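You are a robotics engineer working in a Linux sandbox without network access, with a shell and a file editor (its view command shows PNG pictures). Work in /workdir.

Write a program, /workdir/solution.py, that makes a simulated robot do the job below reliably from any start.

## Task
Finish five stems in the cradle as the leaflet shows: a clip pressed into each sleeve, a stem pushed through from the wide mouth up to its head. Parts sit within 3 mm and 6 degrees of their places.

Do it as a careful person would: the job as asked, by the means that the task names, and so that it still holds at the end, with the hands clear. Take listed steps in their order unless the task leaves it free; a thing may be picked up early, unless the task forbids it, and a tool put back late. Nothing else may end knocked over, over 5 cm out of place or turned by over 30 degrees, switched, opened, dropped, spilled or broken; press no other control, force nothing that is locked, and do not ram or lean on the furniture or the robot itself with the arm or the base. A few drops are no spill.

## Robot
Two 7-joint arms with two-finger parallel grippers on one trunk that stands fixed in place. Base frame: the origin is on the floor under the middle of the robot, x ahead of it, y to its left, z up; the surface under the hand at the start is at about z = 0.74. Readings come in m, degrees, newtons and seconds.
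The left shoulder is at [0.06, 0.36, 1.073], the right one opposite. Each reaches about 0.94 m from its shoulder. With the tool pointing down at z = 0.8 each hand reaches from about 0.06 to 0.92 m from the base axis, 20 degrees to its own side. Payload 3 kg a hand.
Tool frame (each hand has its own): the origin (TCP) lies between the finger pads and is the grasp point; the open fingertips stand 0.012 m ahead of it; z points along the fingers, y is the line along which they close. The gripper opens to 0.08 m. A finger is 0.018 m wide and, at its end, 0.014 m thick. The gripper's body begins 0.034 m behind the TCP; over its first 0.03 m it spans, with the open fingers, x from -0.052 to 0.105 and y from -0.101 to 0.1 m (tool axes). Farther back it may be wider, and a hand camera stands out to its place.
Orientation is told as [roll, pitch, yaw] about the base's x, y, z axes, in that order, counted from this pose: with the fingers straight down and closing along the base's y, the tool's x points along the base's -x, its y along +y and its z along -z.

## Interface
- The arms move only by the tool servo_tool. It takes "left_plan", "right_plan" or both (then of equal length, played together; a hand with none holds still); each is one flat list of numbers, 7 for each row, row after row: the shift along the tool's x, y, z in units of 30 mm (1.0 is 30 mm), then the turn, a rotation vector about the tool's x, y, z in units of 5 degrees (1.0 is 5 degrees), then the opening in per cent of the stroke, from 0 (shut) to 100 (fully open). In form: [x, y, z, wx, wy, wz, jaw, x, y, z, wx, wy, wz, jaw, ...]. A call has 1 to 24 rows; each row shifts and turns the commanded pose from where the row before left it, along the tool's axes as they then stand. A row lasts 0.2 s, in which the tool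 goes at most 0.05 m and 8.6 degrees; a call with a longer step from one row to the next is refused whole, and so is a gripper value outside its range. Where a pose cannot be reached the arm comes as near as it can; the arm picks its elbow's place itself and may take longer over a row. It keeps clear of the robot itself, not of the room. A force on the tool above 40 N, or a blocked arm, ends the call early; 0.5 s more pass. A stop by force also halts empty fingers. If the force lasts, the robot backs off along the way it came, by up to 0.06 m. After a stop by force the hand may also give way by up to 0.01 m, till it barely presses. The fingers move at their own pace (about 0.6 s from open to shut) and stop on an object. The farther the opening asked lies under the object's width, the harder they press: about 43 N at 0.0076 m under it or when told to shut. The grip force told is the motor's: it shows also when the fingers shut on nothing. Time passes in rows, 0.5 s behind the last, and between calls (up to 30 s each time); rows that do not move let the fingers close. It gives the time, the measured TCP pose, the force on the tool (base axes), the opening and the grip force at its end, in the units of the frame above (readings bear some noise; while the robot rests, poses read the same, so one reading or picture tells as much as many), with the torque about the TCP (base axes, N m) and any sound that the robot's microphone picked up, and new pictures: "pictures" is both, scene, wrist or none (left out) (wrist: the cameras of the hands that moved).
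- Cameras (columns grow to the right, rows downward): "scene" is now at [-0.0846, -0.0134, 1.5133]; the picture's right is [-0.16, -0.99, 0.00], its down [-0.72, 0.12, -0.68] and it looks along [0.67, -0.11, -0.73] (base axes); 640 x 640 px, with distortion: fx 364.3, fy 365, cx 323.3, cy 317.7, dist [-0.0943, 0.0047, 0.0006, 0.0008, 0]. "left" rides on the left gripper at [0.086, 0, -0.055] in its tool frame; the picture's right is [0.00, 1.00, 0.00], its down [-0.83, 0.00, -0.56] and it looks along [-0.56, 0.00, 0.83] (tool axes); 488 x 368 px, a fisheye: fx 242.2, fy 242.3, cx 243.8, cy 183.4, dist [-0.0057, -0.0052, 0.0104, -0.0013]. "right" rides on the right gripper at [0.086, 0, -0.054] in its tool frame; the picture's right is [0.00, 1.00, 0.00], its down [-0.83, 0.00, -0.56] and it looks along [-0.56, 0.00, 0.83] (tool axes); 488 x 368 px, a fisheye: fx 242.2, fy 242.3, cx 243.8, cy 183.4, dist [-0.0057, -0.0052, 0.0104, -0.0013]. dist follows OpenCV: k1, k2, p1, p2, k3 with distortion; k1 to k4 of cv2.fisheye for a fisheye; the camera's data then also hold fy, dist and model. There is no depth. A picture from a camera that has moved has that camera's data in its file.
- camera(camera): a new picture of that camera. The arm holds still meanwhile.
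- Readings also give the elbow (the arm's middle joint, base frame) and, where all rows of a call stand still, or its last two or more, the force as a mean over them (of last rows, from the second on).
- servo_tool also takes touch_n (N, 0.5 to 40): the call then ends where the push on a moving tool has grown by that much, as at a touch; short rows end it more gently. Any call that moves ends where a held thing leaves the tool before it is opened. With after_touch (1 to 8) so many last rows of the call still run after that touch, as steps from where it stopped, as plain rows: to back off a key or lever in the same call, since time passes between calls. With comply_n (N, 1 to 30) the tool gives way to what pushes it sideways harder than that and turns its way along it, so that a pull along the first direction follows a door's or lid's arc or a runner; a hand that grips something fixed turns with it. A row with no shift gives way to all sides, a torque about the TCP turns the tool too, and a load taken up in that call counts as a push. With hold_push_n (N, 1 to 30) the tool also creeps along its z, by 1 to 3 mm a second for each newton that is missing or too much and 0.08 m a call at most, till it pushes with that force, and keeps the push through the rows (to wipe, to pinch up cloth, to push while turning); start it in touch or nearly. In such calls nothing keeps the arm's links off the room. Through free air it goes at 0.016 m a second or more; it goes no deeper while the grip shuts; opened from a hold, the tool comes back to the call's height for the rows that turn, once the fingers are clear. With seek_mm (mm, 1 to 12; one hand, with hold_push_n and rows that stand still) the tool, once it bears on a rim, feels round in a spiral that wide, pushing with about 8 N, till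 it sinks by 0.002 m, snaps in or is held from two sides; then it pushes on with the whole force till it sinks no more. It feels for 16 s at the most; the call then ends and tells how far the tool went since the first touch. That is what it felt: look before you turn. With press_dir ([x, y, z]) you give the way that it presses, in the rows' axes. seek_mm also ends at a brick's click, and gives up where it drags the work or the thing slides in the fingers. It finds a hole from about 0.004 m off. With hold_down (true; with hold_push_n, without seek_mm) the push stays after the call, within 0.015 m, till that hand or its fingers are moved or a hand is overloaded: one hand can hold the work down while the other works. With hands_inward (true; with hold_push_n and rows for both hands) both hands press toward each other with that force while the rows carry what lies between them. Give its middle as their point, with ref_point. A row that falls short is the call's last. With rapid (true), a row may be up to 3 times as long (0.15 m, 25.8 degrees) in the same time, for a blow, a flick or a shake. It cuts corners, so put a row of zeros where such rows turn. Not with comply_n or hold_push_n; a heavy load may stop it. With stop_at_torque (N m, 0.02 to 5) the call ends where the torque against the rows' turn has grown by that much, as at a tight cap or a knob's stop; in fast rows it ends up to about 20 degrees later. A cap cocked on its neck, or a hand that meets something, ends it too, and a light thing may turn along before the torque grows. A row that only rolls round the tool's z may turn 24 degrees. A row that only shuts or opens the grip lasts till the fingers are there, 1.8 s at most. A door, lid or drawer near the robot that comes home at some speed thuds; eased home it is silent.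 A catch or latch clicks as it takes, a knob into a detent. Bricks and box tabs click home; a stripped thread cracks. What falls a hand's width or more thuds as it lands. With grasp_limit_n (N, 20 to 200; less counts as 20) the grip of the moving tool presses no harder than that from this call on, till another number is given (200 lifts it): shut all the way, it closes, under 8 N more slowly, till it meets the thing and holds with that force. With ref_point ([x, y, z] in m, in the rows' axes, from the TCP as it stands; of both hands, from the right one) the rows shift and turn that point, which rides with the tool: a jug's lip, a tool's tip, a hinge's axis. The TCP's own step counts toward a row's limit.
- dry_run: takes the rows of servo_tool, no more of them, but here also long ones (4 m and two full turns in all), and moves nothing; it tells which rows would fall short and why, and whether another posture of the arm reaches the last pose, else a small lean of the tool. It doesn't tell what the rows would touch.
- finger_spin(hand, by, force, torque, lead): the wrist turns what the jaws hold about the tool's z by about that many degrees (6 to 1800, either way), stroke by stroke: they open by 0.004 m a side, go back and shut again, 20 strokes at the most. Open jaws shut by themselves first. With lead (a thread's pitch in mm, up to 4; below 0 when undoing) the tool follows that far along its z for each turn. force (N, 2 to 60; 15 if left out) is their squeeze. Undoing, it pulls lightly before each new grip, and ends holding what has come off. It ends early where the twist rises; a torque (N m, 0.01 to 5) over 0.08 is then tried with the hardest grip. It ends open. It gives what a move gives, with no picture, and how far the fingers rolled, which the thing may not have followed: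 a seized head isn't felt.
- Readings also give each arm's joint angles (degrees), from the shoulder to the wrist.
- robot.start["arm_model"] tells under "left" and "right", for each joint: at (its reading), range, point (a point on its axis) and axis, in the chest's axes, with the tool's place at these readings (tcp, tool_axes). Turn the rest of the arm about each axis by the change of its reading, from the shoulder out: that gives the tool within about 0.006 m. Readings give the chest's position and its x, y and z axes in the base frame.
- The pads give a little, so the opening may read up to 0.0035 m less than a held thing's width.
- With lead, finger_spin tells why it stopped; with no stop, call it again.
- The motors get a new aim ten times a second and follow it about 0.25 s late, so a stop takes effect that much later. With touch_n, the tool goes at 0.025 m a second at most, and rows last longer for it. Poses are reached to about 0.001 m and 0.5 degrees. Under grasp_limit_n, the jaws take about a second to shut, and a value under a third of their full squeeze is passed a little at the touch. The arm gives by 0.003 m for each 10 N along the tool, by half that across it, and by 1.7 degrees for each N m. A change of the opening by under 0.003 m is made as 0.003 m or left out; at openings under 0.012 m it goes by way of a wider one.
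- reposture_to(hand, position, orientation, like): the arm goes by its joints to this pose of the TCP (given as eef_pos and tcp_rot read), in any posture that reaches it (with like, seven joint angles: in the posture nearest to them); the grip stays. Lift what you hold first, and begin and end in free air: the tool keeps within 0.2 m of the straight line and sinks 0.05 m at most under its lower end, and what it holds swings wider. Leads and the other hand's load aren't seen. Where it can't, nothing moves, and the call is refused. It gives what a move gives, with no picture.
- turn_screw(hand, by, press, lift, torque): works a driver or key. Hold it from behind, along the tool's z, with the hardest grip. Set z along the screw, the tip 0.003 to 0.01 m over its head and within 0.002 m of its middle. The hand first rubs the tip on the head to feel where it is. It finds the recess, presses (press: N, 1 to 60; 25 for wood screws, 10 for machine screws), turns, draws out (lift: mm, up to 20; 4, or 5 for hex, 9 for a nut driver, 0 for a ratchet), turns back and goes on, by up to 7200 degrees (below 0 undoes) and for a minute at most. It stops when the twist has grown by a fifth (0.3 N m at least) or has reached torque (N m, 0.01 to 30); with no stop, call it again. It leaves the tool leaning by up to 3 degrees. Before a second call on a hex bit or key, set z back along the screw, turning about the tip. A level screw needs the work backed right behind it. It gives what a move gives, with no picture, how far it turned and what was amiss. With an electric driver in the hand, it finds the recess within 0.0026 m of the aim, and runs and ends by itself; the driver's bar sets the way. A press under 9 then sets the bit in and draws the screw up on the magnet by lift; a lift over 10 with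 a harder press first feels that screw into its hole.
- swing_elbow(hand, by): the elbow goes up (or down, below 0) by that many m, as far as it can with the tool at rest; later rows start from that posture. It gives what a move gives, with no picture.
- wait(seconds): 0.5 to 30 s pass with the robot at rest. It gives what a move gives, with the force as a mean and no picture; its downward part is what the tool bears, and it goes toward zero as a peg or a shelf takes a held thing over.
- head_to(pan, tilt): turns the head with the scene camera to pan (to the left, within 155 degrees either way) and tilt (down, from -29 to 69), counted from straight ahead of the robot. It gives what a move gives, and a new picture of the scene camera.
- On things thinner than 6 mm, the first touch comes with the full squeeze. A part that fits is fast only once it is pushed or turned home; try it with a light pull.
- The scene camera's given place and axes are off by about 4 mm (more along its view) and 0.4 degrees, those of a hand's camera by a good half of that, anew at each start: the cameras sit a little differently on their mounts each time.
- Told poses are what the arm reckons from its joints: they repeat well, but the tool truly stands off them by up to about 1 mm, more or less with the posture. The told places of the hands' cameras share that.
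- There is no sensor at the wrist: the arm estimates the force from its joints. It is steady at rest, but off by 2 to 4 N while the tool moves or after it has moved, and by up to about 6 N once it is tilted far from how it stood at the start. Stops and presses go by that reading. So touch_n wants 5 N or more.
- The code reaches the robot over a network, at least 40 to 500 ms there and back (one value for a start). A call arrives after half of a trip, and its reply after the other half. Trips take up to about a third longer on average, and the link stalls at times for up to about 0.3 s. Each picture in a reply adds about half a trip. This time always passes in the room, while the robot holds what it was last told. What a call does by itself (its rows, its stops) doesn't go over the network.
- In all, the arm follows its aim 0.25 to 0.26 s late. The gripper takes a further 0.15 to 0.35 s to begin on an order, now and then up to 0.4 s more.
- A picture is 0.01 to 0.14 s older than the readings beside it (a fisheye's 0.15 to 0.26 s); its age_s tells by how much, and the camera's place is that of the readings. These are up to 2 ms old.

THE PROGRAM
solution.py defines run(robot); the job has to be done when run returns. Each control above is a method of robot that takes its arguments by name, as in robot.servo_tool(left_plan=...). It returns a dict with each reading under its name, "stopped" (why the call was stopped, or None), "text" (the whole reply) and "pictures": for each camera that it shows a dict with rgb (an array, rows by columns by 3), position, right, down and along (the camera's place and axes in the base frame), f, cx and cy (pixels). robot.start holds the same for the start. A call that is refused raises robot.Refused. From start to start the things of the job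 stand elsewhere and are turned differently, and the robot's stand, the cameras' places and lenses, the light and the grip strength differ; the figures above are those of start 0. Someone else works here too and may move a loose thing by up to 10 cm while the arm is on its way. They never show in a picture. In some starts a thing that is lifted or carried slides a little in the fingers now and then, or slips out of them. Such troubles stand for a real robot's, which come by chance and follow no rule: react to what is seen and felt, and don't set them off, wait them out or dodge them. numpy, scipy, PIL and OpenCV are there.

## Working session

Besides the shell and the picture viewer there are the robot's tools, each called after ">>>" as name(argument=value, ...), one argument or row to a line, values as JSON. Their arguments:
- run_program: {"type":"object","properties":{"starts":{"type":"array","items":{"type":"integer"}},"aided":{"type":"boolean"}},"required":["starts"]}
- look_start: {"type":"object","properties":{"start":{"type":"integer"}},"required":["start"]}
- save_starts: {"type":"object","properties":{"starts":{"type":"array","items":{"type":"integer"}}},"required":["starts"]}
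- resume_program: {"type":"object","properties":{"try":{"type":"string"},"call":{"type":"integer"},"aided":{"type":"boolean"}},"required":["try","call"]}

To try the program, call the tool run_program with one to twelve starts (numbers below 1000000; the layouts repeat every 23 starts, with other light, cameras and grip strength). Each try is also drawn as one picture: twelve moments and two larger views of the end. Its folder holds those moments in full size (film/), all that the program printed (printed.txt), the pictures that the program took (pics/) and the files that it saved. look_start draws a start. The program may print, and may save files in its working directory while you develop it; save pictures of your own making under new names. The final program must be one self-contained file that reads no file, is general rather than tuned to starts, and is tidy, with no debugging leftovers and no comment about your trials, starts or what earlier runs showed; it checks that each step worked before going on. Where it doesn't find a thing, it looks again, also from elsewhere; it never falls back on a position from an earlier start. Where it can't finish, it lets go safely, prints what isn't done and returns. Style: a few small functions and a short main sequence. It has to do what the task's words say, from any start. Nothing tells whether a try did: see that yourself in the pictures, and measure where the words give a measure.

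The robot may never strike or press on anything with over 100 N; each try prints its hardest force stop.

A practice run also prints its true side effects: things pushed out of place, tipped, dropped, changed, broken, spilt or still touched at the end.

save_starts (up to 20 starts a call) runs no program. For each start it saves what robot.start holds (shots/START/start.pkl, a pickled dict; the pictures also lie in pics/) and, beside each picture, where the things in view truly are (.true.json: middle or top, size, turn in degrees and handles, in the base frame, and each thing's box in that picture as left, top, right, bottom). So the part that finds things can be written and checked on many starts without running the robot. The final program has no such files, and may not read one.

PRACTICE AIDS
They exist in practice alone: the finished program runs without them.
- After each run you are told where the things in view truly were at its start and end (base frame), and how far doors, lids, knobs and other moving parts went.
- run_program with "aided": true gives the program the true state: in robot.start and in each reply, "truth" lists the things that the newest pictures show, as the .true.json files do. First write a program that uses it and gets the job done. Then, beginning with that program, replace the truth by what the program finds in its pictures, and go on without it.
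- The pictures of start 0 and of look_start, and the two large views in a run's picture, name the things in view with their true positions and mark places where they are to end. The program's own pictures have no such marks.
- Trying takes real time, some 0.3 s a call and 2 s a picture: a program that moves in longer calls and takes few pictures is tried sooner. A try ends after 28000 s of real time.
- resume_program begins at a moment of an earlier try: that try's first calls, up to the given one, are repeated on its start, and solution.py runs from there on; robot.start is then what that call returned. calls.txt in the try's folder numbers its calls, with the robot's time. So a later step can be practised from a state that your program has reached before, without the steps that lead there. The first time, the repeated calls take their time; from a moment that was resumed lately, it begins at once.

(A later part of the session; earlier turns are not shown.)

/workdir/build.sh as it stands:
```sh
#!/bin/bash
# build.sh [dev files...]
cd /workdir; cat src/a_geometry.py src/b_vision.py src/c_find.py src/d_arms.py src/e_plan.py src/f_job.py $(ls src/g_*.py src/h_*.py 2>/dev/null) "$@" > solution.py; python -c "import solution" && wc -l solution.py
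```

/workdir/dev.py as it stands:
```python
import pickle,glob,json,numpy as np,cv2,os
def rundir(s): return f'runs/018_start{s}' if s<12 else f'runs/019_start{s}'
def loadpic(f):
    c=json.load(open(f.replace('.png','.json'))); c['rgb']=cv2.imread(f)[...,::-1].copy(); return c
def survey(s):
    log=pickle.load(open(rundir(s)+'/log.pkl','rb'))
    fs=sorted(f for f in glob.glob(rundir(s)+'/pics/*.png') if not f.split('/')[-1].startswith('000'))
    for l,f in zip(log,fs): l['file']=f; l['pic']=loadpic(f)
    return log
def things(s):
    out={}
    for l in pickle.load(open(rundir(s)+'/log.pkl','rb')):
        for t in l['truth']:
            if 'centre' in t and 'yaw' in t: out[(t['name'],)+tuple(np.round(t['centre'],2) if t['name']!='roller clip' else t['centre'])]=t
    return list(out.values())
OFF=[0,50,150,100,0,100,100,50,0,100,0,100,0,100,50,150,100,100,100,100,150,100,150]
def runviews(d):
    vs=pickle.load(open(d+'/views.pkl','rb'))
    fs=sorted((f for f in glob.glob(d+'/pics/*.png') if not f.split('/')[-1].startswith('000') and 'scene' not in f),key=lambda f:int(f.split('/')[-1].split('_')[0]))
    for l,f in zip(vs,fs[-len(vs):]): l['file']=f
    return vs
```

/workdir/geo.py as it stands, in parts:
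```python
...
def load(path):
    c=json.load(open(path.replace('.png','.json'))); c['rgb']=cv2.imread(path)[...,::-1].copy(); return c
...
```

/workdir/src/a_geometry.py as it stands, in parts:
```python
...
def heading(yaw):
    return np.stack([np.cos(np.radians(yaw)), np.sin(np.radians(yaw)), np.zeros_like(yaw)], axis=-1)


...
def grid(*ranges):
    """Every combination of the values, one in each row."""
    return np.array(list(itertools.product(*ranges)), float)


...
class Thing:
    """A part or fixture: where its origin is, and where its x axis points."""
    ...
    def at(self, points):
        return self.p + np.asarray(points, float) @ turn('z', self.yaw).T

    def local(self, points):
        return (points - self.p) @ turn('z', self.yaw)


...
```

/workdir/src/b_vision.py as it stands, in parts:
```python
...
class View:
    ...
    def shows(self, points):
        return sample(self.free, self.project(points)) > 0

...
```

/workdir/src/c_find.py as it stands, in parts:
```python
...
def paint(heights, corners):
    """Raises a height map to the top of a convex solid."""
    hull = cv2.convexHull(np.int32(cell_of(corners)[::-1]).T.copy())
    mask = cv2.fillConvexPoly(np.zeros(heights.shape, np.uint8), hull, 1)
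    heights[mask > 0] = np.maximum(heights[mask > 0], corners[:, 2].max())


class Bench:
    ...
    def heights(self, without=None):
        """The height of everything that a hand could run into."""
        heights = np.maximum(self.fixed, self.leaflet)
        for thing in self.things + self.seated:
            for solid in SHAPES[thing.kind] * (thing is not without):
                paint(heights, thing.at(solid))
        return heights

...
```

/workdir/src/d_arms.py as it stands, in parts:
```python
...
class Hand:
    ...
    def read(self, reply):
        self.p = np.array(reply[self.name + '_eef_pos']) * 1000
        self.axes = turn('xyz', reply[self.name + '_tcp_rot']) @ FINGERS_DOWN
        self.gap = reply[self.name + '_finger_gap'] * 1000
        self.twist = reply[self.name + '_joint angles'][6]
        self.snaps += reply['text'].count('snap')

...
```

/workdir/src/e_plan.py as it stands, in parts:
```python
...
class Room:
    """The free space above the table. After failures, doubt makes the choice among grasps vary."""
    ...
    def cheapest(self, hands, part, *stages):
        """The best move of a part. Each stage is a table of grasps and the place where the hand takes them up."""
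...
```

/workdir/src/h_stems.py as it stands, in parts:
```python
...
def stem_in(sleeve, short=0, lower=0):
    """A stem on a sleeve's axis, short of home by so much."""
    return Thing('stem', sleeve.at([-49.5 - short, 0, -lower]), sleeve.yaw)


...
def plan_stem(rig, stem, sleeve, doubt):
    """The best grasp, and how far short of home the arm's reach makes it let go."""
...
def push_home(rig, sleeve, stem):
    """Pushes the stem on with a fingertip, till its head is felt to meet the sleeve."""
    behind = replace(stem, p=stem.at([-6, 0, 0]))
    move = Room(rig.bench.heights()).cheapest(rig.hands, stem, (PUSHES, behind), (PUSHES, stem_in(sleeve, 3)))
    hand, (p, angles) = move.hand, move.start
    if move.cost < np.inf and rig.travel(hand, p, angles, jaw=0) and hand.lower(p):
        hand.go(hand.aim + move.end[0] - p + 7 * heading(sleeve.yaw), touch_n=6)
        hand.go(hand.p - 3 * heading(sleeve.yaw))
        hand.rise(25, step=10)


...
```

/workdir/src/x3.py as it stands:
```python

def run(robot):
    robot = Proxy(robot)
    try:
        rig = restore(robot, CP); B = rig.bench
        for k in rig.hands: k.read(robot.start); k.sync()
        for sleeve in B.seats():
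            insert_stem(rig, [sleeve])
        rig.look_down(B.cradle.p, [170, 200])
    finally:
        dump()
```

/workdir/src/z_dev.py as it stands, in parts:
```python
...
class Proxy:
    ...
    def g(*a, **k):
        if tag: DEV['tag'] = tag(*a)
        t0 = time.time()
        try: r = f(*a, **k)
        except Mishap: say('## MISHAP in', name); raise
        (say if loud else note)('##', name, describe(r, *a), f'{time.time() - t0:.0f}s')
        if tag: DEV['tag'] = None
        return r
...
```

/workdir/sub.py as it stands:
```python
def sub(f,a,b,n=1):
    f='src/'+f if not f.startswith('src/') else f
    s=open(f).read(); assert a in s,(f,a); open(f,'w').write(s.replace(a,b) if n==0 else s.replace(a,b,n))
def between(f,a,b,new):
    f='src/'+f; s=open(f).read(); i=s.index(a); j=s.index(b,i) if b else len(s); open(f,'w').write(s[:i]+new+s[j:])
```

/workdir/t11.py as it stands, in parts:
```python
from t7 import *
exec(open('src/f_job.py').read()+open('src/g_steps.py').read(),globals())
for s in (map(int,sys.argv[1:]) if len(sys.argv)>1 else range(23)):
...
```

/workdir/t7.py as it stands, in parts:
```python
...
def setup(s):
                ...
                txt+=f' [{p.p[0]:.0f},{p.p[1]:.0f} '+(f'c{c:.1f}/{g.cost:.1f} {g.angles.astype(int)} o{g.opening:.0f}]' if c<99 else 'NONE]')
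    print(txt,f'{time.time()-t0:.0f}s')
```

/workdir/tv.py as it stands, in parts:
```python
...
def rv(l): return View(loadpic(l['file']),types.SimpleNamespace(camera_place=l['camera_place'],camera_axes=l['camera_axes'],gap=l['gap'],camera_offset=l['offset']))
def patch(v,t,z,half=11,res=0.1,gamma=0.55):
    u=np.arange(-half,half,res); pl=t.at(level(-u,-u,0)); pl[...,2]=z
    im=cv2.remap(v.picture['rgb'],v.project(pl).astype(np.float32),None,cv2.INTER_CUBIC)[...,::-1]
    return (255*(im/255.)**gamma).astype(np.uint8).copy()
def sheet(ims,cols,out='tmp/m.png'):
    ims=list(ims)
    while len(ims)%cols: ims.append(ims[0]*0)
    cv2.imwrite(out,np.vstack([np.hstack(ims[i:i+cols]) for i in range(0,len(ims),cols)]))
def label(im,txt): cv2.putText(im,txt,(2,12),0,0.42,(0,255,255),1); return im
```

```bash
cd /workdir && cat > t19.py <<'E'
from t7 import *
exec(open('src/f_job.py').read()+open('src/g_steps.py').read()+open('src/h_stems.py').read())
for s in (map(int,sys.argv[1:]) if len(sys.argv)>1 else range(23)):
    H,B,fixed,sl,cl,seats=setup(s); t0=time.time()
    stems=[t for t in fixed if t.kind=='stem']; B.things=list(fixed); seats=seats[::-1]
    mid=Thing('r',np.mean([t.p for t in stems],0),np.mean([t.yaw for t in stems]))
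    paint(B.fixed,mid.at(grid((55,175),(-95,95),[-3])))
    B.seated=seats+[Thing('clip',t.at([1.9,0,9.5]),90) for t in seats]; txt=f'{s:2d} {OFF[s]:3d} x{mid.p[0]:.0f}'
    stems.sort(key=lambda t:-t.p[1]); order=list(stems); rig=types.SimpleNamespace(bench=B,right=H[1],hands=H)
    for seat in seats:
        m=min([plan_stem(rig,st,seat,0) for st in stems[:2]],key=lambda move: min(move.cost, 50) - move.part.p[1] / 30); g=m.grasp
        short=-stem_in(seat).local(m.goal.p)[0]
        stems.remove(m.part); B.things.remove(m.part)
        pm=Room(B.heights()).cheapest(H,m.goal,(PUSHES,stem_in(seat,short+6)),(PUSHES,stem_in(seat,3)))
        txt+=f' | #{order.index(m.part)} c{m.cost:.1f} {g.angles[1]:.0f},{m.end[1][2]:.0f} d{(m.start[0][2]-755):.0f} sh{short:.0f} {pm.hand.name[0]}{pm.cost:.1f}'
        B.seated.append(stem_in(seat,0))
    print(txt,f'{time.time()-t0:.0f}s',flush=True)
E
(python t19.py 0 1 2 3 4 5 6 7 8 9 10 11 > tmp/a.txt &  python t19.py 12 13 14 15 16 17 18 19 20 21 22 > tmp/b.txt; wait); cat tmp/a.txt tmp/b.txt
```

```text
{'sleeve': 240, 'clip': 12480, 'clip face down': 12480, 'clip on its side': 12480} 1008 282
 0   0 x603 | #0 c5.9 -14,-12 d8 sh14 r0.3 | #1 c2.5 -20,0 d6 sh14 r0.3 | #2 c2.5 -20,0 d6 sh14 l0.3 | #3 c4.3 -20,0 d6 sh14 l0.3 | #4 c1.3 -20,0 d6 sh14 l0.0 2s
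 1  50 x640 | #0 c7.8 -7,-18 d8 sh14 r0.3 | #1 c2.5 -20,0 d6 sh14 l0.3 | #2 c2.5 -20,0 d6 sh14 l0.3 | #3 c4.3 -20,0 d6 sh14 l0.3 | #4 c1.3 -20,0 d6 sh14 l0.0 2s
 2 150 x623 | #0 c9.2 -26,-18 d9 sh60 r0.3 | #2 c4.4 -26,-8 d9 sh14 l0.3 | #1 c1.3 -20,0 d6 sh14 l0.3 | #3 c4.3 -20,0 d6 sh14 l0.3 | #4 c1.3 -20,0 d6 sh14 l0.0 2s
 3 100 x627 | #0 c6.7 -20,-18 d8 sh14 r0.3 | #1 c2.9 -20,-2 d8 sh14 l0.3 | #2 c2.5 -20,0 d6 sh14 l0.3 | #3 c4.3 -20,0 d6 sh14 l0.3 | #4 c1.3 -20,0 d6 sh14 l0.0 2s
 4   0 x683 | #0 c5.9 -14,-12 d8 sh14 r0.3 | #1 c2.5 -20,0 d6 sh14 r0.3 | #2 c2.5 -20,0 d6 sh14 l0.3 | #3 c4.3 -20,0 d6 sh14 l0.3 | #4 c1.3 -20,0 d6 sh14 l0.0 2s
 5 100 x564 | #0 c6.7 -20,-18 d8 sh14 r0.3 | #1 c2.7 -20,-2 d6 sh14 l0.3 | #2 c2.5 -20,0 d6 sh14 l0.3 | #3 c4.3 -20,0 d6 sh14 l0.3 | #4 c1.3 -20,0 d6 sh14 l0.0 2s
 6 100 x664 | #0 c6.7 -20,-18 d8 sh14 r0.3 | #1 c2.7 -20,-2 d6 sh14 l0.3 | #2 c2.5 -20,0 d6 sh14 l0.3 | #3 c4.3 -20,0 d6 sh14 l0.3 | #4 c1.3 -20,0 d6 sh14 l0.0 2s
 7  50 x634 | #0 c5.8 -20,-12 d6 sh14 r0.3 | #1 c2.5 -20,0 d6 sh14 l0.3 | #2 c2.5 -20,0 d6 sh14 l0.3 | #3 c4.3 -20,0 d6 sh14 l0.3 | #4 c1.3 -20,0 d6 sh14 l0.0 2s
 8   0 x701 | #0 c6.7 -14,-18 d8 sh14 r0.3 | #1 c2.5 -20,0 d6 sh14 r0.3 | #2 c2.6 -14,0 d8 sh14 l0.3 | #3 c4.3 -20,0 d6 sh14 l0.3 | #4 c1.3 -20,0 d6 sh14 l0.0 2s
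 9 100 x633 | #0 c6.7 -20,-18 d8 sh14 r0.3 | #1 c4.5 -20,-2 d6 sh14 l0.3 | #2 c2.5 -20,0 d6 sh14 l0.3 | #3 c4.3 -20,0 d6 sh14 l0.3 | #4 c1.3 -20,0 d6 sh14 l0.0 2s
10   0 x687 | #0 c5.5 -20,-10 d6 sh14 r0.3 | #1 c2.5 -20,0 d6 sh14 r0.3 | #2 c2.5 -20,0 d6 sh14 l0.3 | #3 c4.3 -20,0 d6 sh14 l0.3 | #4 c1.3 -20,0 d6 sh14 l0.0 2s
11 100 x680 | #0 c6.7 -20,-18 d8 sh14 r0.3 | #1 c2.7 -20,-2 d6 sh14 l0.3 | #2 c2.5 -20,0 d6 sh14 l0.3 | #3 c4.3 -20,0 d6 sh14 l0.3 | #4 c1.3 -20,0 d6 sh14 l0.0 2s
{'sleeve': 240, 'clip': 12480, 'clip face down': 12480, 'clip on its side': 12480} 1008 282
12   0 x600 | #0 c5.3 -20,-8 d6 sh14 r0.3 | #1 c2.5 -20,0 d6 sh14 r0.3 | #2 c2.6 -14,0 d8 sh14 l0.3 | #3 c4.3 -20,0 d6 sh14 l0.3 | #4 c1.3 -20,0 d6 sh14 l0.0 2s
13 100 x712 | #0 c6.7 -20,-18 d8 sh14 r0.3 | #1 c2.7 -20,-2 d6 sh14 l0.3 | #2 c2.5 -20,0 d6 sh14 l0.3 | #3 c4.3 -20,0 d6 sh14 l0.3 | #4 c1.3 -20,0 d6 sh14 l0.0 2s
14  50 x690 | #0 c5.8 -20,-12 d6 sh14 r0.3 | #1 c2.5 -20,0 d6 sh14 l0.3 | #2 c2.5 -20,0 d6 sh14 l0.3 | #3 c4.3 -20,0 d6 sh14 l0.3 | #4 c1.3 -20,0 d6 sh14 l0.0 2s
15 150 x743 | #0 c9.2 -26,-18 d9 sh60 r0.3 | #1 c3.7 -20,-10 d6 sh14 l0.3 | #2 c2.5 -20,0 d6 sh14 l0.3 | #3 c2.5 -20,0 d6 sh14 l0.3 | #4 c1.3 -20,0 d6 sh14 l0.0 2s
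16 100 x722 | #0 c6.7 -20,-18 d8 sh14 r0.3 | #1 c2.7 -20,-2 d6 sh14 l0.3 | #2 c2.5 -20,0 d6 sh14 l0.3 | #3 c4.3 -20,0 d6 sh14 l0.3 | #4 c1.3 -20,0 d6 sh14 l0.0 2s
17 100 x664 | #1 c4.9 -20,-18 d8 sh14 r0.3 | #0 c1.5 -20,-2 d6 sh14 l0.3 | #2 c2.5 -20,0 d6 sh14 l0.3 | #3 c4.3 -20,0 d6 sh14 l0.3 | #4 c1.3 -20,0 d6 sh14 l0.0 2s
18 100 x728 | #0 c6.7 -20,-18 d8 sh14 r0.3 | #1 c2.7 -20,-2 d6 sh14 l0.3 | #2 c2.5 -20,0 d6 sh14 l0.3 | #3 c4.3 -20,0 d6 sh14 l0.3 | #4 c1.3 -20,0 d6 sh14 l0.0 2s
19 100 x678 | #0 c6.7 -20,-18 d8 sh14 r0.3 | #1 c2.7 -20,-2 d6 sh14 l0.3 | #2 c2.5 -20,0 d6 sh14 l0.3 | #3 c4.3 -20,0 d6 sh14 l0.3 | #4 c1.3 -20,0 d6 sh14 l0.0 2s
20 150 x661 | #0 c9.2 -26,-18 d9 sh60 r0.3 | #1 c3.7 -20,-10 d6 sh14 l0.3 | #2 c2.5 -20,0 d6 sh14 l0.3 | #3 c4.3 -20,0 d6 sh14 l0.3 | #4 c1.3 -20,0 d6 sh14 l0.0 2s
21 100 x709 | #0 c6.7 -20,-18 d8 sh14 r0.3 | #1 c2.7 -20,-2 d6 sh14 l0.3 | #2 c2.5 -20,0 d6 sh14 l0.3 | #3 c2.5 -20,0 d6 sh14 l0.3 | #4 c1.3 -20,0 d6 sh14 l0.0 2s
22 150 x623 | #0 c9.2 -26,-18 d9 sh60 r0.3 | #1 c3.7 -20,-10 d6 sh14 l0.3 | #2 c2.5 -20,0 d6 sh14 l0.3 | #3 c4.3 -20,0 d6 sh14 l0.3 | #4 c1.3 -20,0 d6 sh14 l0.0 2s
```

```bash
cd /workdir && python - <<'E'
from sub import *
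sub('h_stems.py',"cheapest(rig.hands, stem, (PUSHES","cheapest([rig.right, rig.left], stem, (PUSHES")
E
./build.sh src/z_dev.py tmp/cp.py src/x3.py
```

```text
1332 solution.py
```

>>> resume_program(
  try="030_start14",
  call=467,
  aided=true,
)

```text
start 14: the program crashed; ended at 899 s after 79 calls; force stops 0; side effects: none; picture: runs/034_start14/film.png
truly, at the start (base frame, m): bare sleeve middle [0.636, 0.308, 0.748], turned -83.0 degrees; bare stem middle [0.797, -0.199, 0.755], turned -2.0 degrees; bare sleeve middle [0.802, 0.303, 0.748], turned -13.0 degrees; bare stem middle [0.794, -0.234, 0.755], turned -4.0 degrees; bare sleeve middle [0.776, 0.23, 0.748], turned -167.0 degrees; bare stem middle [0.791, -0.27, 0.755], turned -5.0 degrees; bare sleeve middle [0.562, 0.282, 0.748], turned 43.0 degrees; bare stem middle [0.787, -0.306, 0.755], turned -6.0 degrees; bare sleeve middle [0.874, 0.226, 0.748], turned -143.0 degrees; bare stem middle [0.784, -0.341, 0.755], turned -8.0 degrees; tied white cord middle [0.633, -0.199, 0.745]; tied white cord middle [0.629, -0.231, 0.745]; tied white cord middle [0.625, -0.266, 0.745]; tied white cord middle [0.621, -0.301, 0.744]; tied white cord middle [0.617, -0.333, 0.744]; clip bar middle [0.597, 0.033, 0.746], turned -90.0 degrees
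truly, at the end (base frame, m): bare sleeve middle [0.725, -0.017, 0.776], turned 90.0 degrees; bare stem middle [0.861, 0.03, 0.774], turned 89.0 degrees; bare sleeve middle [0.77, -0.017, 0.776], turned 90.0 degrees; bare stem middle [0.794, -0.239, 0.755], turned -4.0 degrees; bare sleeve middle [0.68, -0.017, 0.776], turned 90.0 degrees; bare stem middle [0.854, -0.281, 0.755], turned -9.0 degrees; bare sleeve middle [0.815, -0.018, 0.776], turned 90.0 degrees; bare stem middle [0.789, -0.305, 0.755], turned -7.0 degrees; bare sleeve middle [0.86, -0.017, 0.776], turned 90.0 degrees; bare stem middle [0.785, -0.341, 0.755], turned -9.0 degrees; roller clip middle [0.725, -0.015, 0.784], turned 90.0 degrees; roller clip middle [0.86, -0.015, 0.784], turned 90.0 degrees; roller clip middle [0.77, -0.015, 0.784], turned 90.0 degrees; roller clip middle [0.815, -0.016, 0.784], turned 92.0 degrees; tied white cord middle [0.87, -0.128, 0.754]; white tip middle [0.905, -0.248, 0.747], turned to -35.9 degrees (shut 0.0, open 90.0)
truly, parts that move: flat brown box right lid wing turns from 90 (shut) to 0 (open) degrees: 0 at the start, 0 to 0 on the way, 0 at the end; white tip turns from 0 (shut) to 90 (open) degrees: 8.1 at the start, -60.6 to 8.1 on the way, -35.9 at the end
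Traceback (most recent call last):
  File "solution.py", line 1329, in run
    insert_stem(rig, [sleeve])
    ~~~~~~~~~~~^^^^^^^^^^^^^^^
  File "solution.py", line 1227, in insert_stem
    raise Unfinished('a stem does not go home')
<run_path>.Unfinished: a stem does not go home
```

```bash
cd /workdir; grep -E "##|stopped" runs/034_start14/notes.txt | cut -c1-330
```

```text
[474] ## choose_stem 5.8 [ -0. -20.  -0.] [ 90.1 -20.  -12. ] short 14 n4 mid [ 797.2 -197.2  754. ] -2.3 s0.54 true [ 797 -199  755] y-2 t0 | [ 794 -234  755] y-4 t0 | [ 791 -270  755] y-5 t0 | [ 787 -306  755] y-6 t0 | [ 784 -341  755] y-8 t0 15s
[481] ## take True gap 10.9 15s
[488] ## swing_stem True 34s
[496] ## sight_tip [862.4 -91.6 777. ] [866.1 -70.4 777.8] true [ 890. -317.  755.] bend 8.1 ax [0.0, 0.0, 1.0] | [ 861. -193.  776.] y90.0 t12 z[0.77, 0.782] | [860. -18. 776.] y90.0 t0 z[0.767, 0.784] 29s
[501] ## thread True 57s
[507] ## sight_head short 11.5 mid [860.2  25.6 775. ] 90.1 s0.63 true [860.  25. 774.] y90.0 t45 z[0.767, 0.781] sleeve [860. -16. 776.] y90.0 t0 z[0.767, 0.784] 6s
[512] r 1 [844.2 -84.1 779.8] [   0.1   35.1 -179.9] F [-0.6  0.  -0.1] gap 0.0 {'touch_n': 6} stopped in row 1 (right hand): the force on the tool changed by as much as was asked; the commanded pose now lies on the row's line, as far along as the tool got 
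[518] ## sight_head short 5.4 mid [860.4  31.9 775. ] 90.3 s0.67 true [861.  30. 774.] y90.0 t45 z[0.767, 0.781] sleeve [860. -16. 776.] y90.0 t0 z[0.767, 0.784] 4s
[522] r 1 [845.6 -84.1 779.6] [   0.1   34.7 -179.5] F [-0.5 -1.3  0.5] gap 0.0 {'touch_n': 6} stopped in row 1 (right hand): the force on the tool changed by as much as was asked; the commanded pose now lies on the row's line, as far along as the tool got 
[528] ## sight_head short 5.7 mid [860.7  31.5 775. ] 90.1 s0.69 true [861.  30. 774.] y90.0 t45 z[0.767, 0.781] sleeve [860. -16. 776.] y90.0 t0 z[0.767, 0.784] 4s
[534] r 1 [845.6 -84.1 780.1] [ -0.2  35.1 179.7] F [-0.7 -0.5  0.5] gap 0.0 {'touch_n': 6} stopped in row 1 (right hand): the force on the tool changed by as much as was asked; the commanded pose now lies on the row's line, as far along as the tool got 
[540] ## sight_head short 5.7 mid [860.8  31.6 775. ] 90.0 s0.67 true [861.  30. 774.] y90.0 t45 z[0.767, 0.781] sleeve [860. -16. 776.] y90.0 t0 z[0.767, 0.784] 4s
[544] r 1 [844.8 -84.1 779.7] [   0.2   35.1 -179.8] F [-0.6 -2.  -0.4] gap 0.0 {'touch_n': 6} stopped in row 1 (right hand): the force on the tool changed by as much as was asked; the commanded pose now lies on the row's line, as far along as the tool got 
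```

```bash
cd /workdir && cut -c1-200 runs/034_start14/notes.txt | sed -n 8,62p; python - <<'E'
import pickle,numpy as np
from tv import *
for v in pickle.load(open(f'runs/034_start14/views.pkl','rb')):
    ts=sorted([t for t in v['truth'] if t['name']=='bare stem'],key=lambda t:-t['centre'][1])
    print(v['call'],' | '.join(f"{(np.array(t['centre'])*1000).round().astype(int)} y{t['yaw']:.0f} t{t['tilt']}" for t in ts))
fs=[l['file'] for l in runviews('runs/034_start14')]
sheet([cv2.imread(f) for f in fs[:6]],3)
E
```

```text
[476] r 2 [ 698.7 -193.3  815.3] [ -0.1 -20.   -2.1] F [-0.3 -0.6  1.2] gap 17.3   
[477] r 2 [ 697.6 -193.   769.7] [ -0.1 -20.   -2.2] F [0.3 0.1 1.6] gap 17.3 {'touch_n': 6}  
[478] r 2 [ 698.3 -193.2  768.9] [ -0.1 -20.   -2.2] F [0.3 0.6 1.6] gap 17.3   
[479] r 1 [ 699.  -193.4  760.6] [ -0.1 -20.   -2.1] F [-0.5 -0.6  1.3] gap 17.3 {'touch_n': 6}  
[480] r 1 [ 698.7 -193.3  760.4] [ -0.1 -20.   -2.1] F [-0.6 -0.8  1. ] gap 10.9 {'grasp_limit_n': 30}  
[481] r 3 [ 698.5 -193.4  785.1] [ -0.1 -20.   -2.2] F [ 0.1  0.1 -0.7] gap 10.9   
[481] ## take True gap 10.9 15s
[482] r 24 [ 660.3 -193.3  914.8] [ -8.3 -20.   62.1] F [-0.4 -0.6 -0.2] gap 10.9   
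[483] r 20 [ 859.2 -351.3  914.4] [-12.5 -19.6  94.2] F [-1.  -1.1  1.4] gap 10.9   
[484] r 11 [ 858.6 -291.   793. ] [-12.5 -19.5  94.2] F [ 0.1 -1.   0.5] gap 10.9   
[485] r 2 [ 859.7 -292.2  793.1] [-12.5 -19.5  94.2] F [ 0.3 -0.3  0.5] gap 10.9   
[486] r 1 [ 859.9 -291.9  790.8] [-12.5 -19.5  94.2] F [-1.2 -0.4  1.2] gap 10.9 {'touch_n': 6}  
[487] r 1 [ 859.3 -291.8  780.5] [-12.5 -19.5  94.2] F [0.9 0.4 1.7] gap 10.9 {'touch_n': 6}  
[488] r 2 [ 859.3 -291.8  781.5] [-12.5 -19.5  94.2] F [1.  0.5 1.1] gap 10.9   
[488] ## swing_stem True 34s
[489] l 23 [799.8 -79.6 829.3] [  0.3  19.9 165.3] F [-0.6  0.6 -0.2] gap 80.0   
[490] l 2 [800.5 -78.7 829.5] [  0.3  20.  165.3] F [ 0.8 -0.3 -1.9] gap 80.0   
[492] l 8 [732.4 -95.5 816.6] [   0.1   50.1 -179.7] F [-0.3 -1.1 -1. ] gap 80.0   
[493] l 1 [732.8 -95.4 809.6] [   0.    50.1 -179.6] F [-2.1 -2.3 -0.1] gap 80.0 {'touch_n': 8}  
[494] l 2 [732.6 -95.2 809.3] [   0.    50.  -179.7] F [-2.  -1.9  0.3] gap 80.0   
[496] l 22 [ 477.4  539.6 1018.2] [   0.3    0.  -146.4] F [ 2.6  0.8 -1.5] gap 80.0   
[496] ## sight_tip [862.4 -91.6 777. ] [866.1 -70.4 777.8] true [ 890. -317.  755.] bend 8.1 ax [0.0, 0.0, 1.0] | [ 861. -193.  776.] y90.0 t12 z[0.77, 0.782] | [860. -18. 776.] y90.0 t0 z[0.767, 0.78
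[497] r 3 [ 854.  -280.5  780.7] [-12.6 -19.   94.8] F [-0.5 -1.5  1.3] gap 10.9   
[498] r 2 [ 854.  -280.4  780.5] [-12.6 -19.   94.7] F [-0.3 -1.6  1. ] gap 10.9   
[499] r 2 [ 854.2 -281.3  780.5] [-12.6 -19.   94.7] F [0.1 0.2 0.9] gap 10.9   
[500] r 21 [ 859.1 -226.6  781.7] [-12.6 -19.   94.7] F [-0.6 -1.1  1.3] gap 10.9 {'touch_n': 7}  
[501] r 4 [858.5 -77.4 782. ] [-12.6 -19.   94.7] F [-1.2 -1.2  0.9] gap 10.9 {'touch_n': 7}  
[501] ## thread True 57s
[502] r 1 [858.4 -77.8 781.5] [-12.6 -19.   95.1] F [-0.3 -0.7  1.6] gap 19.0   
[503] r 4 [853.5 -85.8 804.2] [-12.6 -19.1  95.1] F [0.  0.4 0.5] gap 19.0   
[504] r 13 [805.2 -32.5 817. ] [  0.1  20.  150.2] F [ 0.1 -0.6  0.3] gap 80.0   
[505] r 1 [805.3 -32.6 814.7] [  0.1  20.  150.1] F [-0.1 -0.6 -0.1] gap 80.0 {'touch_n': 8}  
[506] r 2 [805.3 -32.6 814.8] [  0.1  20.  150.1] F [ 0.  -0.7 -0.2] gap 80.0   
[507] ## sight_head short 11.5 mid [860.2  25.6 775. ] 90.1 s0.63 true [860.  25. 774.] y90.0 t45 z[0.767, 0.781] sleeve [860. -16. 776.] y90.0 t0 z[0.767, 0.784] 6s
[508] r 8 [843.8 -94.9 817.5] [   0.1   35.1 -179.7] F [-0.6  0.7 -0.1] gap 0.0   
[509] r 2 [844.6 -95.8 817. ] [   0.1   35.  -179.8] F [-0.2  1.9  1. ] gap 0.0   
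[510] r 1 [844.4 -95.6 788.5] [   0.1   35.1 -179.8] F [-0.5  0.4  0.8] gap 0.0 {'touch_n': 6}  
[511] r 1 [844.8 -95.5 780.4] [   0.1   35.1 -179.8] F [0.5 0.8 0.3] gap 0.0 {'touch_n': 6}  
[512] r 1 [844.2 -84.1 779.8] [   0.1   35.1 -179.9] F [-0.6  0.  -0.1] gap 0.0 {'touch_n': 6} stopped in row 1 (right hand): the force on the tool changed by as much as was asked; the commanded pose 
[513] r 1 [844.2 -86.7 779.9] [   0.1   35.1 -179.8] F [-0.3  0.9 -0.2] gap 0.0   
[514] r 3 [844.3 -86.6 804.4] [   0.1   35.1 -179.8] F [-0.5  0.7 -1.9] gap 0.0   
[515] r 5 [798.8 -51.8 816.9] [  -0.2   20.  -179.9] F [ 0.  -1.3  0.4] gap 80.0   
[516] r 1 [798.5 -51.3 815. ] [  -0.2   19.9 -179.9] F [ 0.1 -0.7  0.6] gap 80.0 {'touch_n': 8}  
[517] r 2 [798.5 -51.3 815. ] [  -0.2   19.9 -179.9] F [ 0.1 -0.7  0.6] gap 80.0   
[518] ## sight_head short 5.4 mid [860.4  31.9 775. ] 90.3 s0.67 true [861.  30. 774.] y90.0 t45 z[0.767, 0.781] sleeve [860. -16. 776.] y90.0 t0 z[0.767, 0.784] 4s
[519] r 5 [846.4 -89.9 817.2] [   0.1   34.6 -179.5] F [-1.3  0.4  0. ] gap 0.0   
[520] r 1 [846.1 -89.3 788.3] [   0.1   34.7 -179.5] F [-1.5 -0.3  1.3] gap 0.0 {'touch_n': 6}  
[521] r 1 [846.1 -89.7 780.3] [   0.    34.7 -179.5] F [0.4 0.5 1.2] gap 0.0 {'touch_n': 6}  
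[522] r 1 [845.6 -84.1 779.6] [   0.1   34.7 -179.5] F [-0.5 -1.3  0.5] gap 0.0 {'touch_n': 6} stopped in row 1 (right hand): the force on the tool changed by as much as was asked; the commanded pose 
[523] r 1 [845.6 -86.4 779.9] [   0.    34.7 -179.5] F [-0.8  0.   0.1] gap 0.0   
[524] r 3 [845.2 -86.8 805.4] [   0.1   34.7 -179.5] F [-1.1  0.6 -1. ] gap 0.0   
[525] r 5 [797.2 -51.5 817.4] [ -0.2  20.3 180. ] F [ 1.5  0.8 -1.3] gap 80.0   
[526] r 1 [798.  -51.3 815.2] [ -0.2  20.3 179.9] F [ 0.   0.2 -0.8] gap 80.0 {'touch_n': 8}  
[527] r 2 [798.  -51.4 815.2] [ -0.2  20.3 179.9] F [-0.1  0.2 -0.6] gap 80.0   
[528] ## sight_head short 5.7 mid [860.7  31.5 775. ] 90.1 s0.69 true [861.  30. 774.] y90.0 t45 z[0.767, 0.781] sleeve [860. -16. 776.] y90.0 t0 z[0.767, 0.784] 4s
471 [ 797 -199  755] y-2 t0 | [ 794 -234  755] y-4 t0 | [ 791 -270  755] y-5 t0 | [ 787 -306  755] y-6 t0 | [ 784 -341  755] y-8 t0
474 [ 797 -199  755] y-2 t0 | [ 794 -234  755] y-4 t0 | [ 791 -270  755] y-5 t0 | [ 787 -306  755] y-6 t0 | [ 784 -341  755] y-8 t0
491 [ 861 -193  776] y90 t12 | [ 794 -239  755] y-4 t90 | [ 854 -281  755] y-9 t1 | [ 789 -305  755] y-7 t0 | [ 785 -341  755] y-9 t0
495 [ 861 -193  776] y90 t12 | [ 794 -239  755] y-4 t90 | [ 854 -281  755] y-9 t1 | [ 789 -305  755] y-7 t0 | [ 785 -341  755] y-9 t0
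507 [860  25 774] y90 t45 | [ 794 -239  755] y-4 t90 | [ 854 -281  755] y-9 t1 | [ 789 -305  755] y-7 t0 | [ 785 -341  755] y-9 t0
518 [861  30 774] y90 t45 | [ 794 -239  755] y-4 t90 | [ 854 -281  755] y-9 t1 | [ 789 -305  755] y-7 t0 | [ 785 -341  755] y-9 t0
528 [861  30 774] y90 t45 | [ 794 -239  755] y-4 t90 | [ 854 -281  755] y-9 t1 | [ 789 -305  755] y-7 t0 | [ 785 -341  755] y-9 t0
540 [861  30 774] y90 t45 | [ 794 -239  755] y-4 t90 | [ 854 -281  755] y-9 t1 | [ 789 -305  755] y-7 t0 | [ 785 -341  755] y-9 t0
```

View /workdir/tmp/m.png

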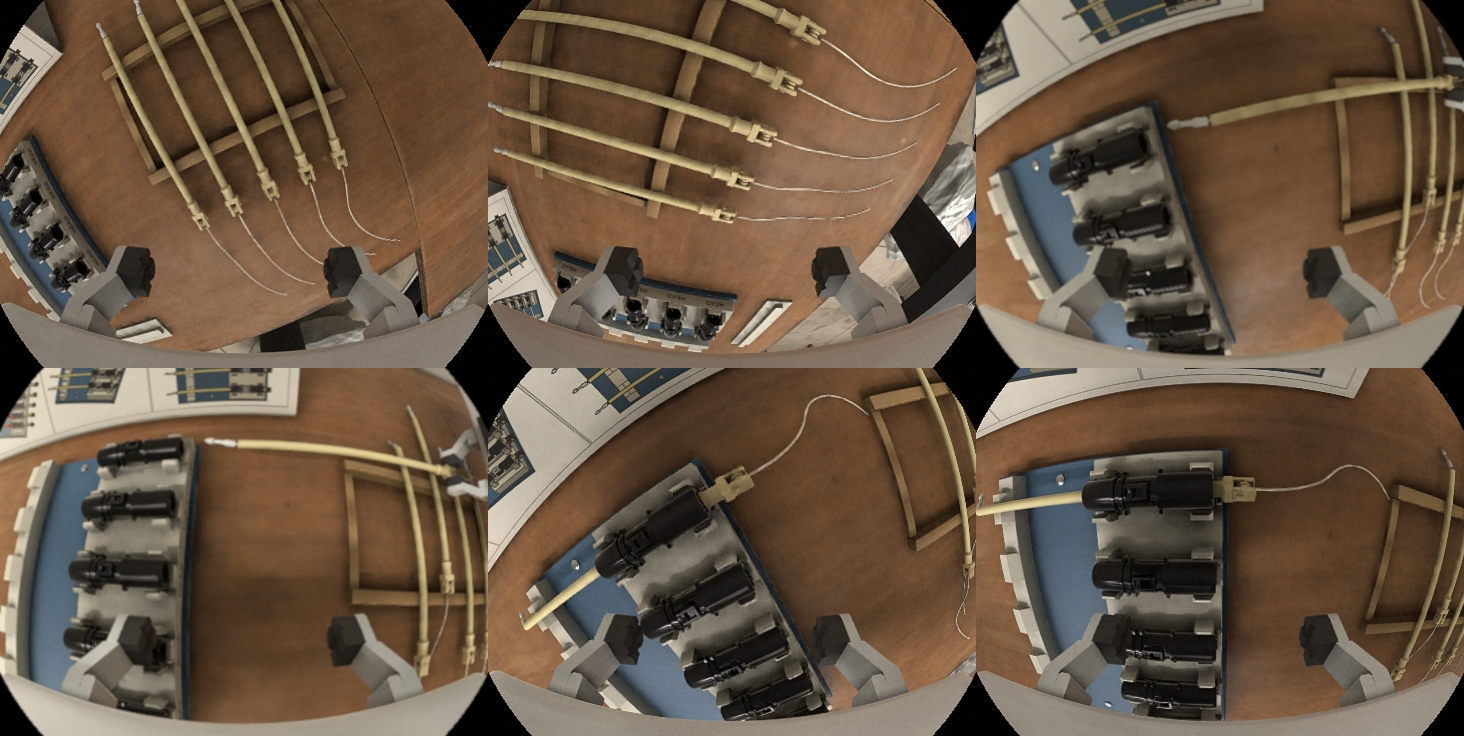

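```bash
cd /workdir && python - <<'E'
import pickle,numpy as np
for d in ['033_start14','034_start14']:
  for v in pickle.load(open(f'runs/{d}/views.pkl','rb')):
    for t in v['truth']:
        if 'cord' in t['name'] and (t['top_z']>0.762 or v['call']==471): print(d[:3],v['call'],{k:t[k] for k in t if k!='name'})
E
python - <<'E'
from tv import *
fs=sorted(glob.glob('runs/033_start14/pics/*left.png'))[-10:]
sheet([cv2.resize(cv2.imread(f)[0:170,300:488],None,fx=3,fy=3,interpolation=cv2.INTER_CUBIC) for f in fs[1:4]],3)
E
cat runs/034_start14/calls.txt | tail -80 | head -24
```

```text
033 484 {'centre': [0.638, -0.199, 0.756], 'corners': [[0.581, -0.216, 0.741], [0.581, -0.216, 0.741], [0.695, -0.194, 0.78], [0.695, -0.194, 0.78]], 'top_z': 0.78}
033 487 {'centre': [0.661, -0.193, 0.822], 'corners': [[0.641, -0.197, 0.773], [0.638, -0.202, 0.764], [0.696, -0.194, 0.868], [0.696, -0.194, 0.868]], 'top_z': 0.868}
033 490 {'centre': [0.581, -0.195, 0.822], 'corners': [[0.562, -0.201, 0.773], [0.56, -0.206, 0.764], [0.615, -0.194, 0.869], [0.615, -0.194, 0.869]], 'top_z': 0.869}
033 497 {'centre': [0.743, -0.281, 0.822], 'corners': [[0.74, -0.245, 0.868], [0.754, -0.307, 0.765], [0.754, -0.307, 0.765], [0.74, -0.245, 0.868]], 'top_z': 0.868}
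033 500 {'centre': [0.862, -0.327, 0.82], 'corners': [[0.859, -0.293, 0.868], [0.871, -0.35, 0.763], [0.871, -0.35, 0.763], [0.859, -0.293, 0.868]], 'top_z': 0.868}
033 503 {'centre': [0.863, -0.339, 0.783], 'corners': [[0.86, -0.293, 0.822], [0.876, -0.384, 0.741], [0.876, -0.384, 0.741], [0.86, -0.293, 0.822]], 'top_z': 0.822}
033 512 {'centre': [0.864, -0.232, 0.771], 'corners': [[0.859, -0.174, 0.793], [0.878, -0.291, 0.759], [0.878, -0.291, 0.759], [0.859, -0.174, 0.793]], 'top_z': 0.793}
034 471 {'centre': [0.629, -0.231, 0.745], 'corners': [[0.57, -0.253, 0.741], [0.57, -0.253, 0.741], [0.692, -0.226, 0.755], [0.692, -0.226, 0.755]], 'top_z': 0.755}
034 507 {'centre': [0.872, -0.132, 0.755], 'corners': [[0.86, -0.077, 0.774], [0.862, -0.182, 0.741], [0.879, -0.169, 0.741], [0.86, -0.077, 0.774]], 'top_z': 0.774}
034 518 {'centre': [0.871, -0.128, 0.754], 'corners': [[0.861, -0.071, 0.774], [0.862, -0.182, 0.741], [0.87, -0.175, 0.741], [0.861, -0.071, 0.774]], 'top_z': 0.774}
034 528 {'centre': [0.871, -0.128, 0.754], 'corners': [[0.861, -0.071, 0.774], [0.862, -0.182, 0.741], [0.87, -0.175, 0.741], [0.861, -0.071, 0.774]], 'top_z': 0.774}
034 540 {'centre': [0.871, -0.128, 0.754], 'corners': [[0.861, -0.072, 0.774], [0.862, -0.182, 0.741], [0.87, -0.175, 0.741], [0.861, -0.072, 0.774]], 'top_z': 0.774}
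467 767.6 s servo_tool
468 772.4 s servo_tool
469 775.9 s servo_tool
470 776.9 s servo_tool
471 777.0 s camera
472 780.8 s servo_tool
473 781.8 s servo_tool
474 781.9 s camera
475 787.3 s servo_tool
476 788.3 s servo_tool
477 790.7 s servo_tool
478 791.7 s servo_tool
479 792.7 s servo_tool
480 793.9 s servo_tool
481 795.1 s servo_tool
482 800.5 s servo_tool
483 805.1 s servo_tool
484 808.0 s servo_tool
485 809.0 s servo_tool
486 809.8 s servo_tool
487 810.8 s servo_tool
488 811.8 s servo_tool
489 818.0 s servo_tool
490 819.1 s servo_tool
```

View /workdir/tmp/m.png

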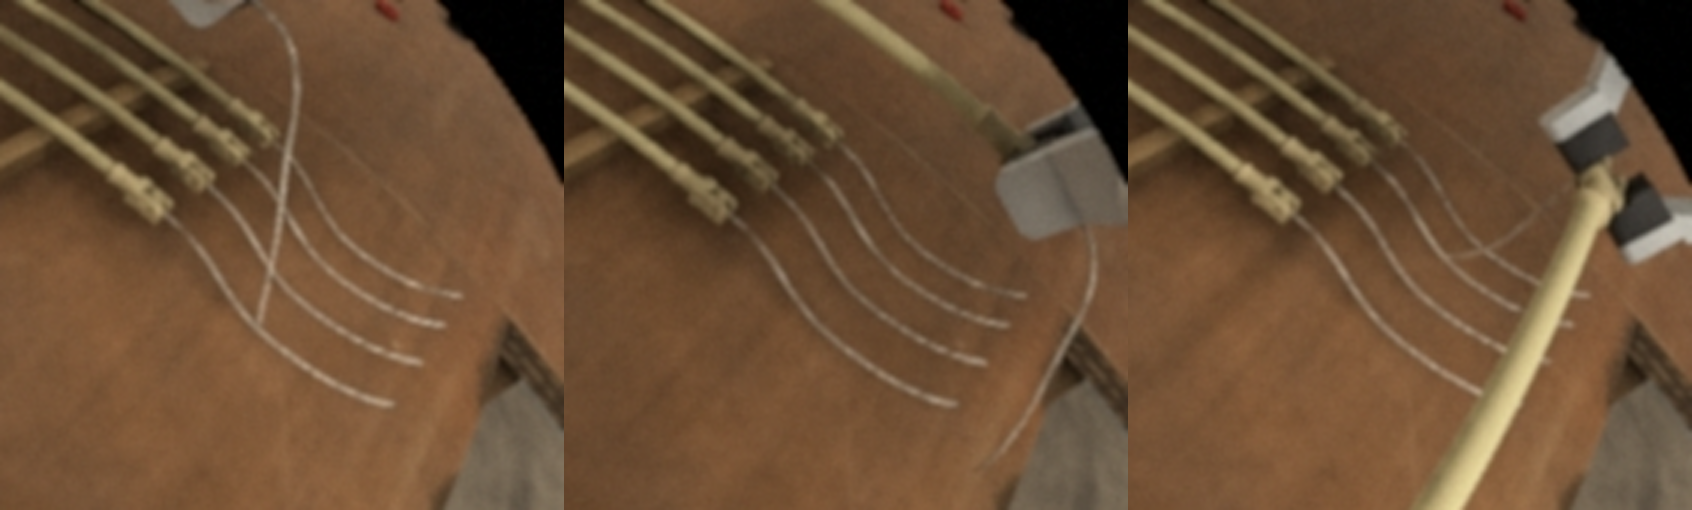

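```bash
cd /workdir && python - <<'E'
from tv import *
ims=[]
for d,calls in (('032_start14',(506,517,521)),('034_start14',(471,474,507,518,528))):
    for l in runviews('runs/'+d):
        if l['call'] in calls:
            v=rv(l)
            for t in l['truth']:
                if t['name']=='bare stem' and (t['centre'][2]>0.77 or l['call'] in (521,474,471)):
                    s=Thing('stem',np.array(t['centre'])*1000-93*heading(t['yaw']),t['yaw'])
                    if v.shows(s.p[None]).all() and np.linalg.norm(s.p-v.place)<175: ims.append(label(patch(v,s,s.p[2],half=16,res=0.11,gamma=0.8),f"{d[:3]} {l['call']} t{t['tilt']}"))
sheet(ims[:15],5)
E
```

```text
(no output)
```

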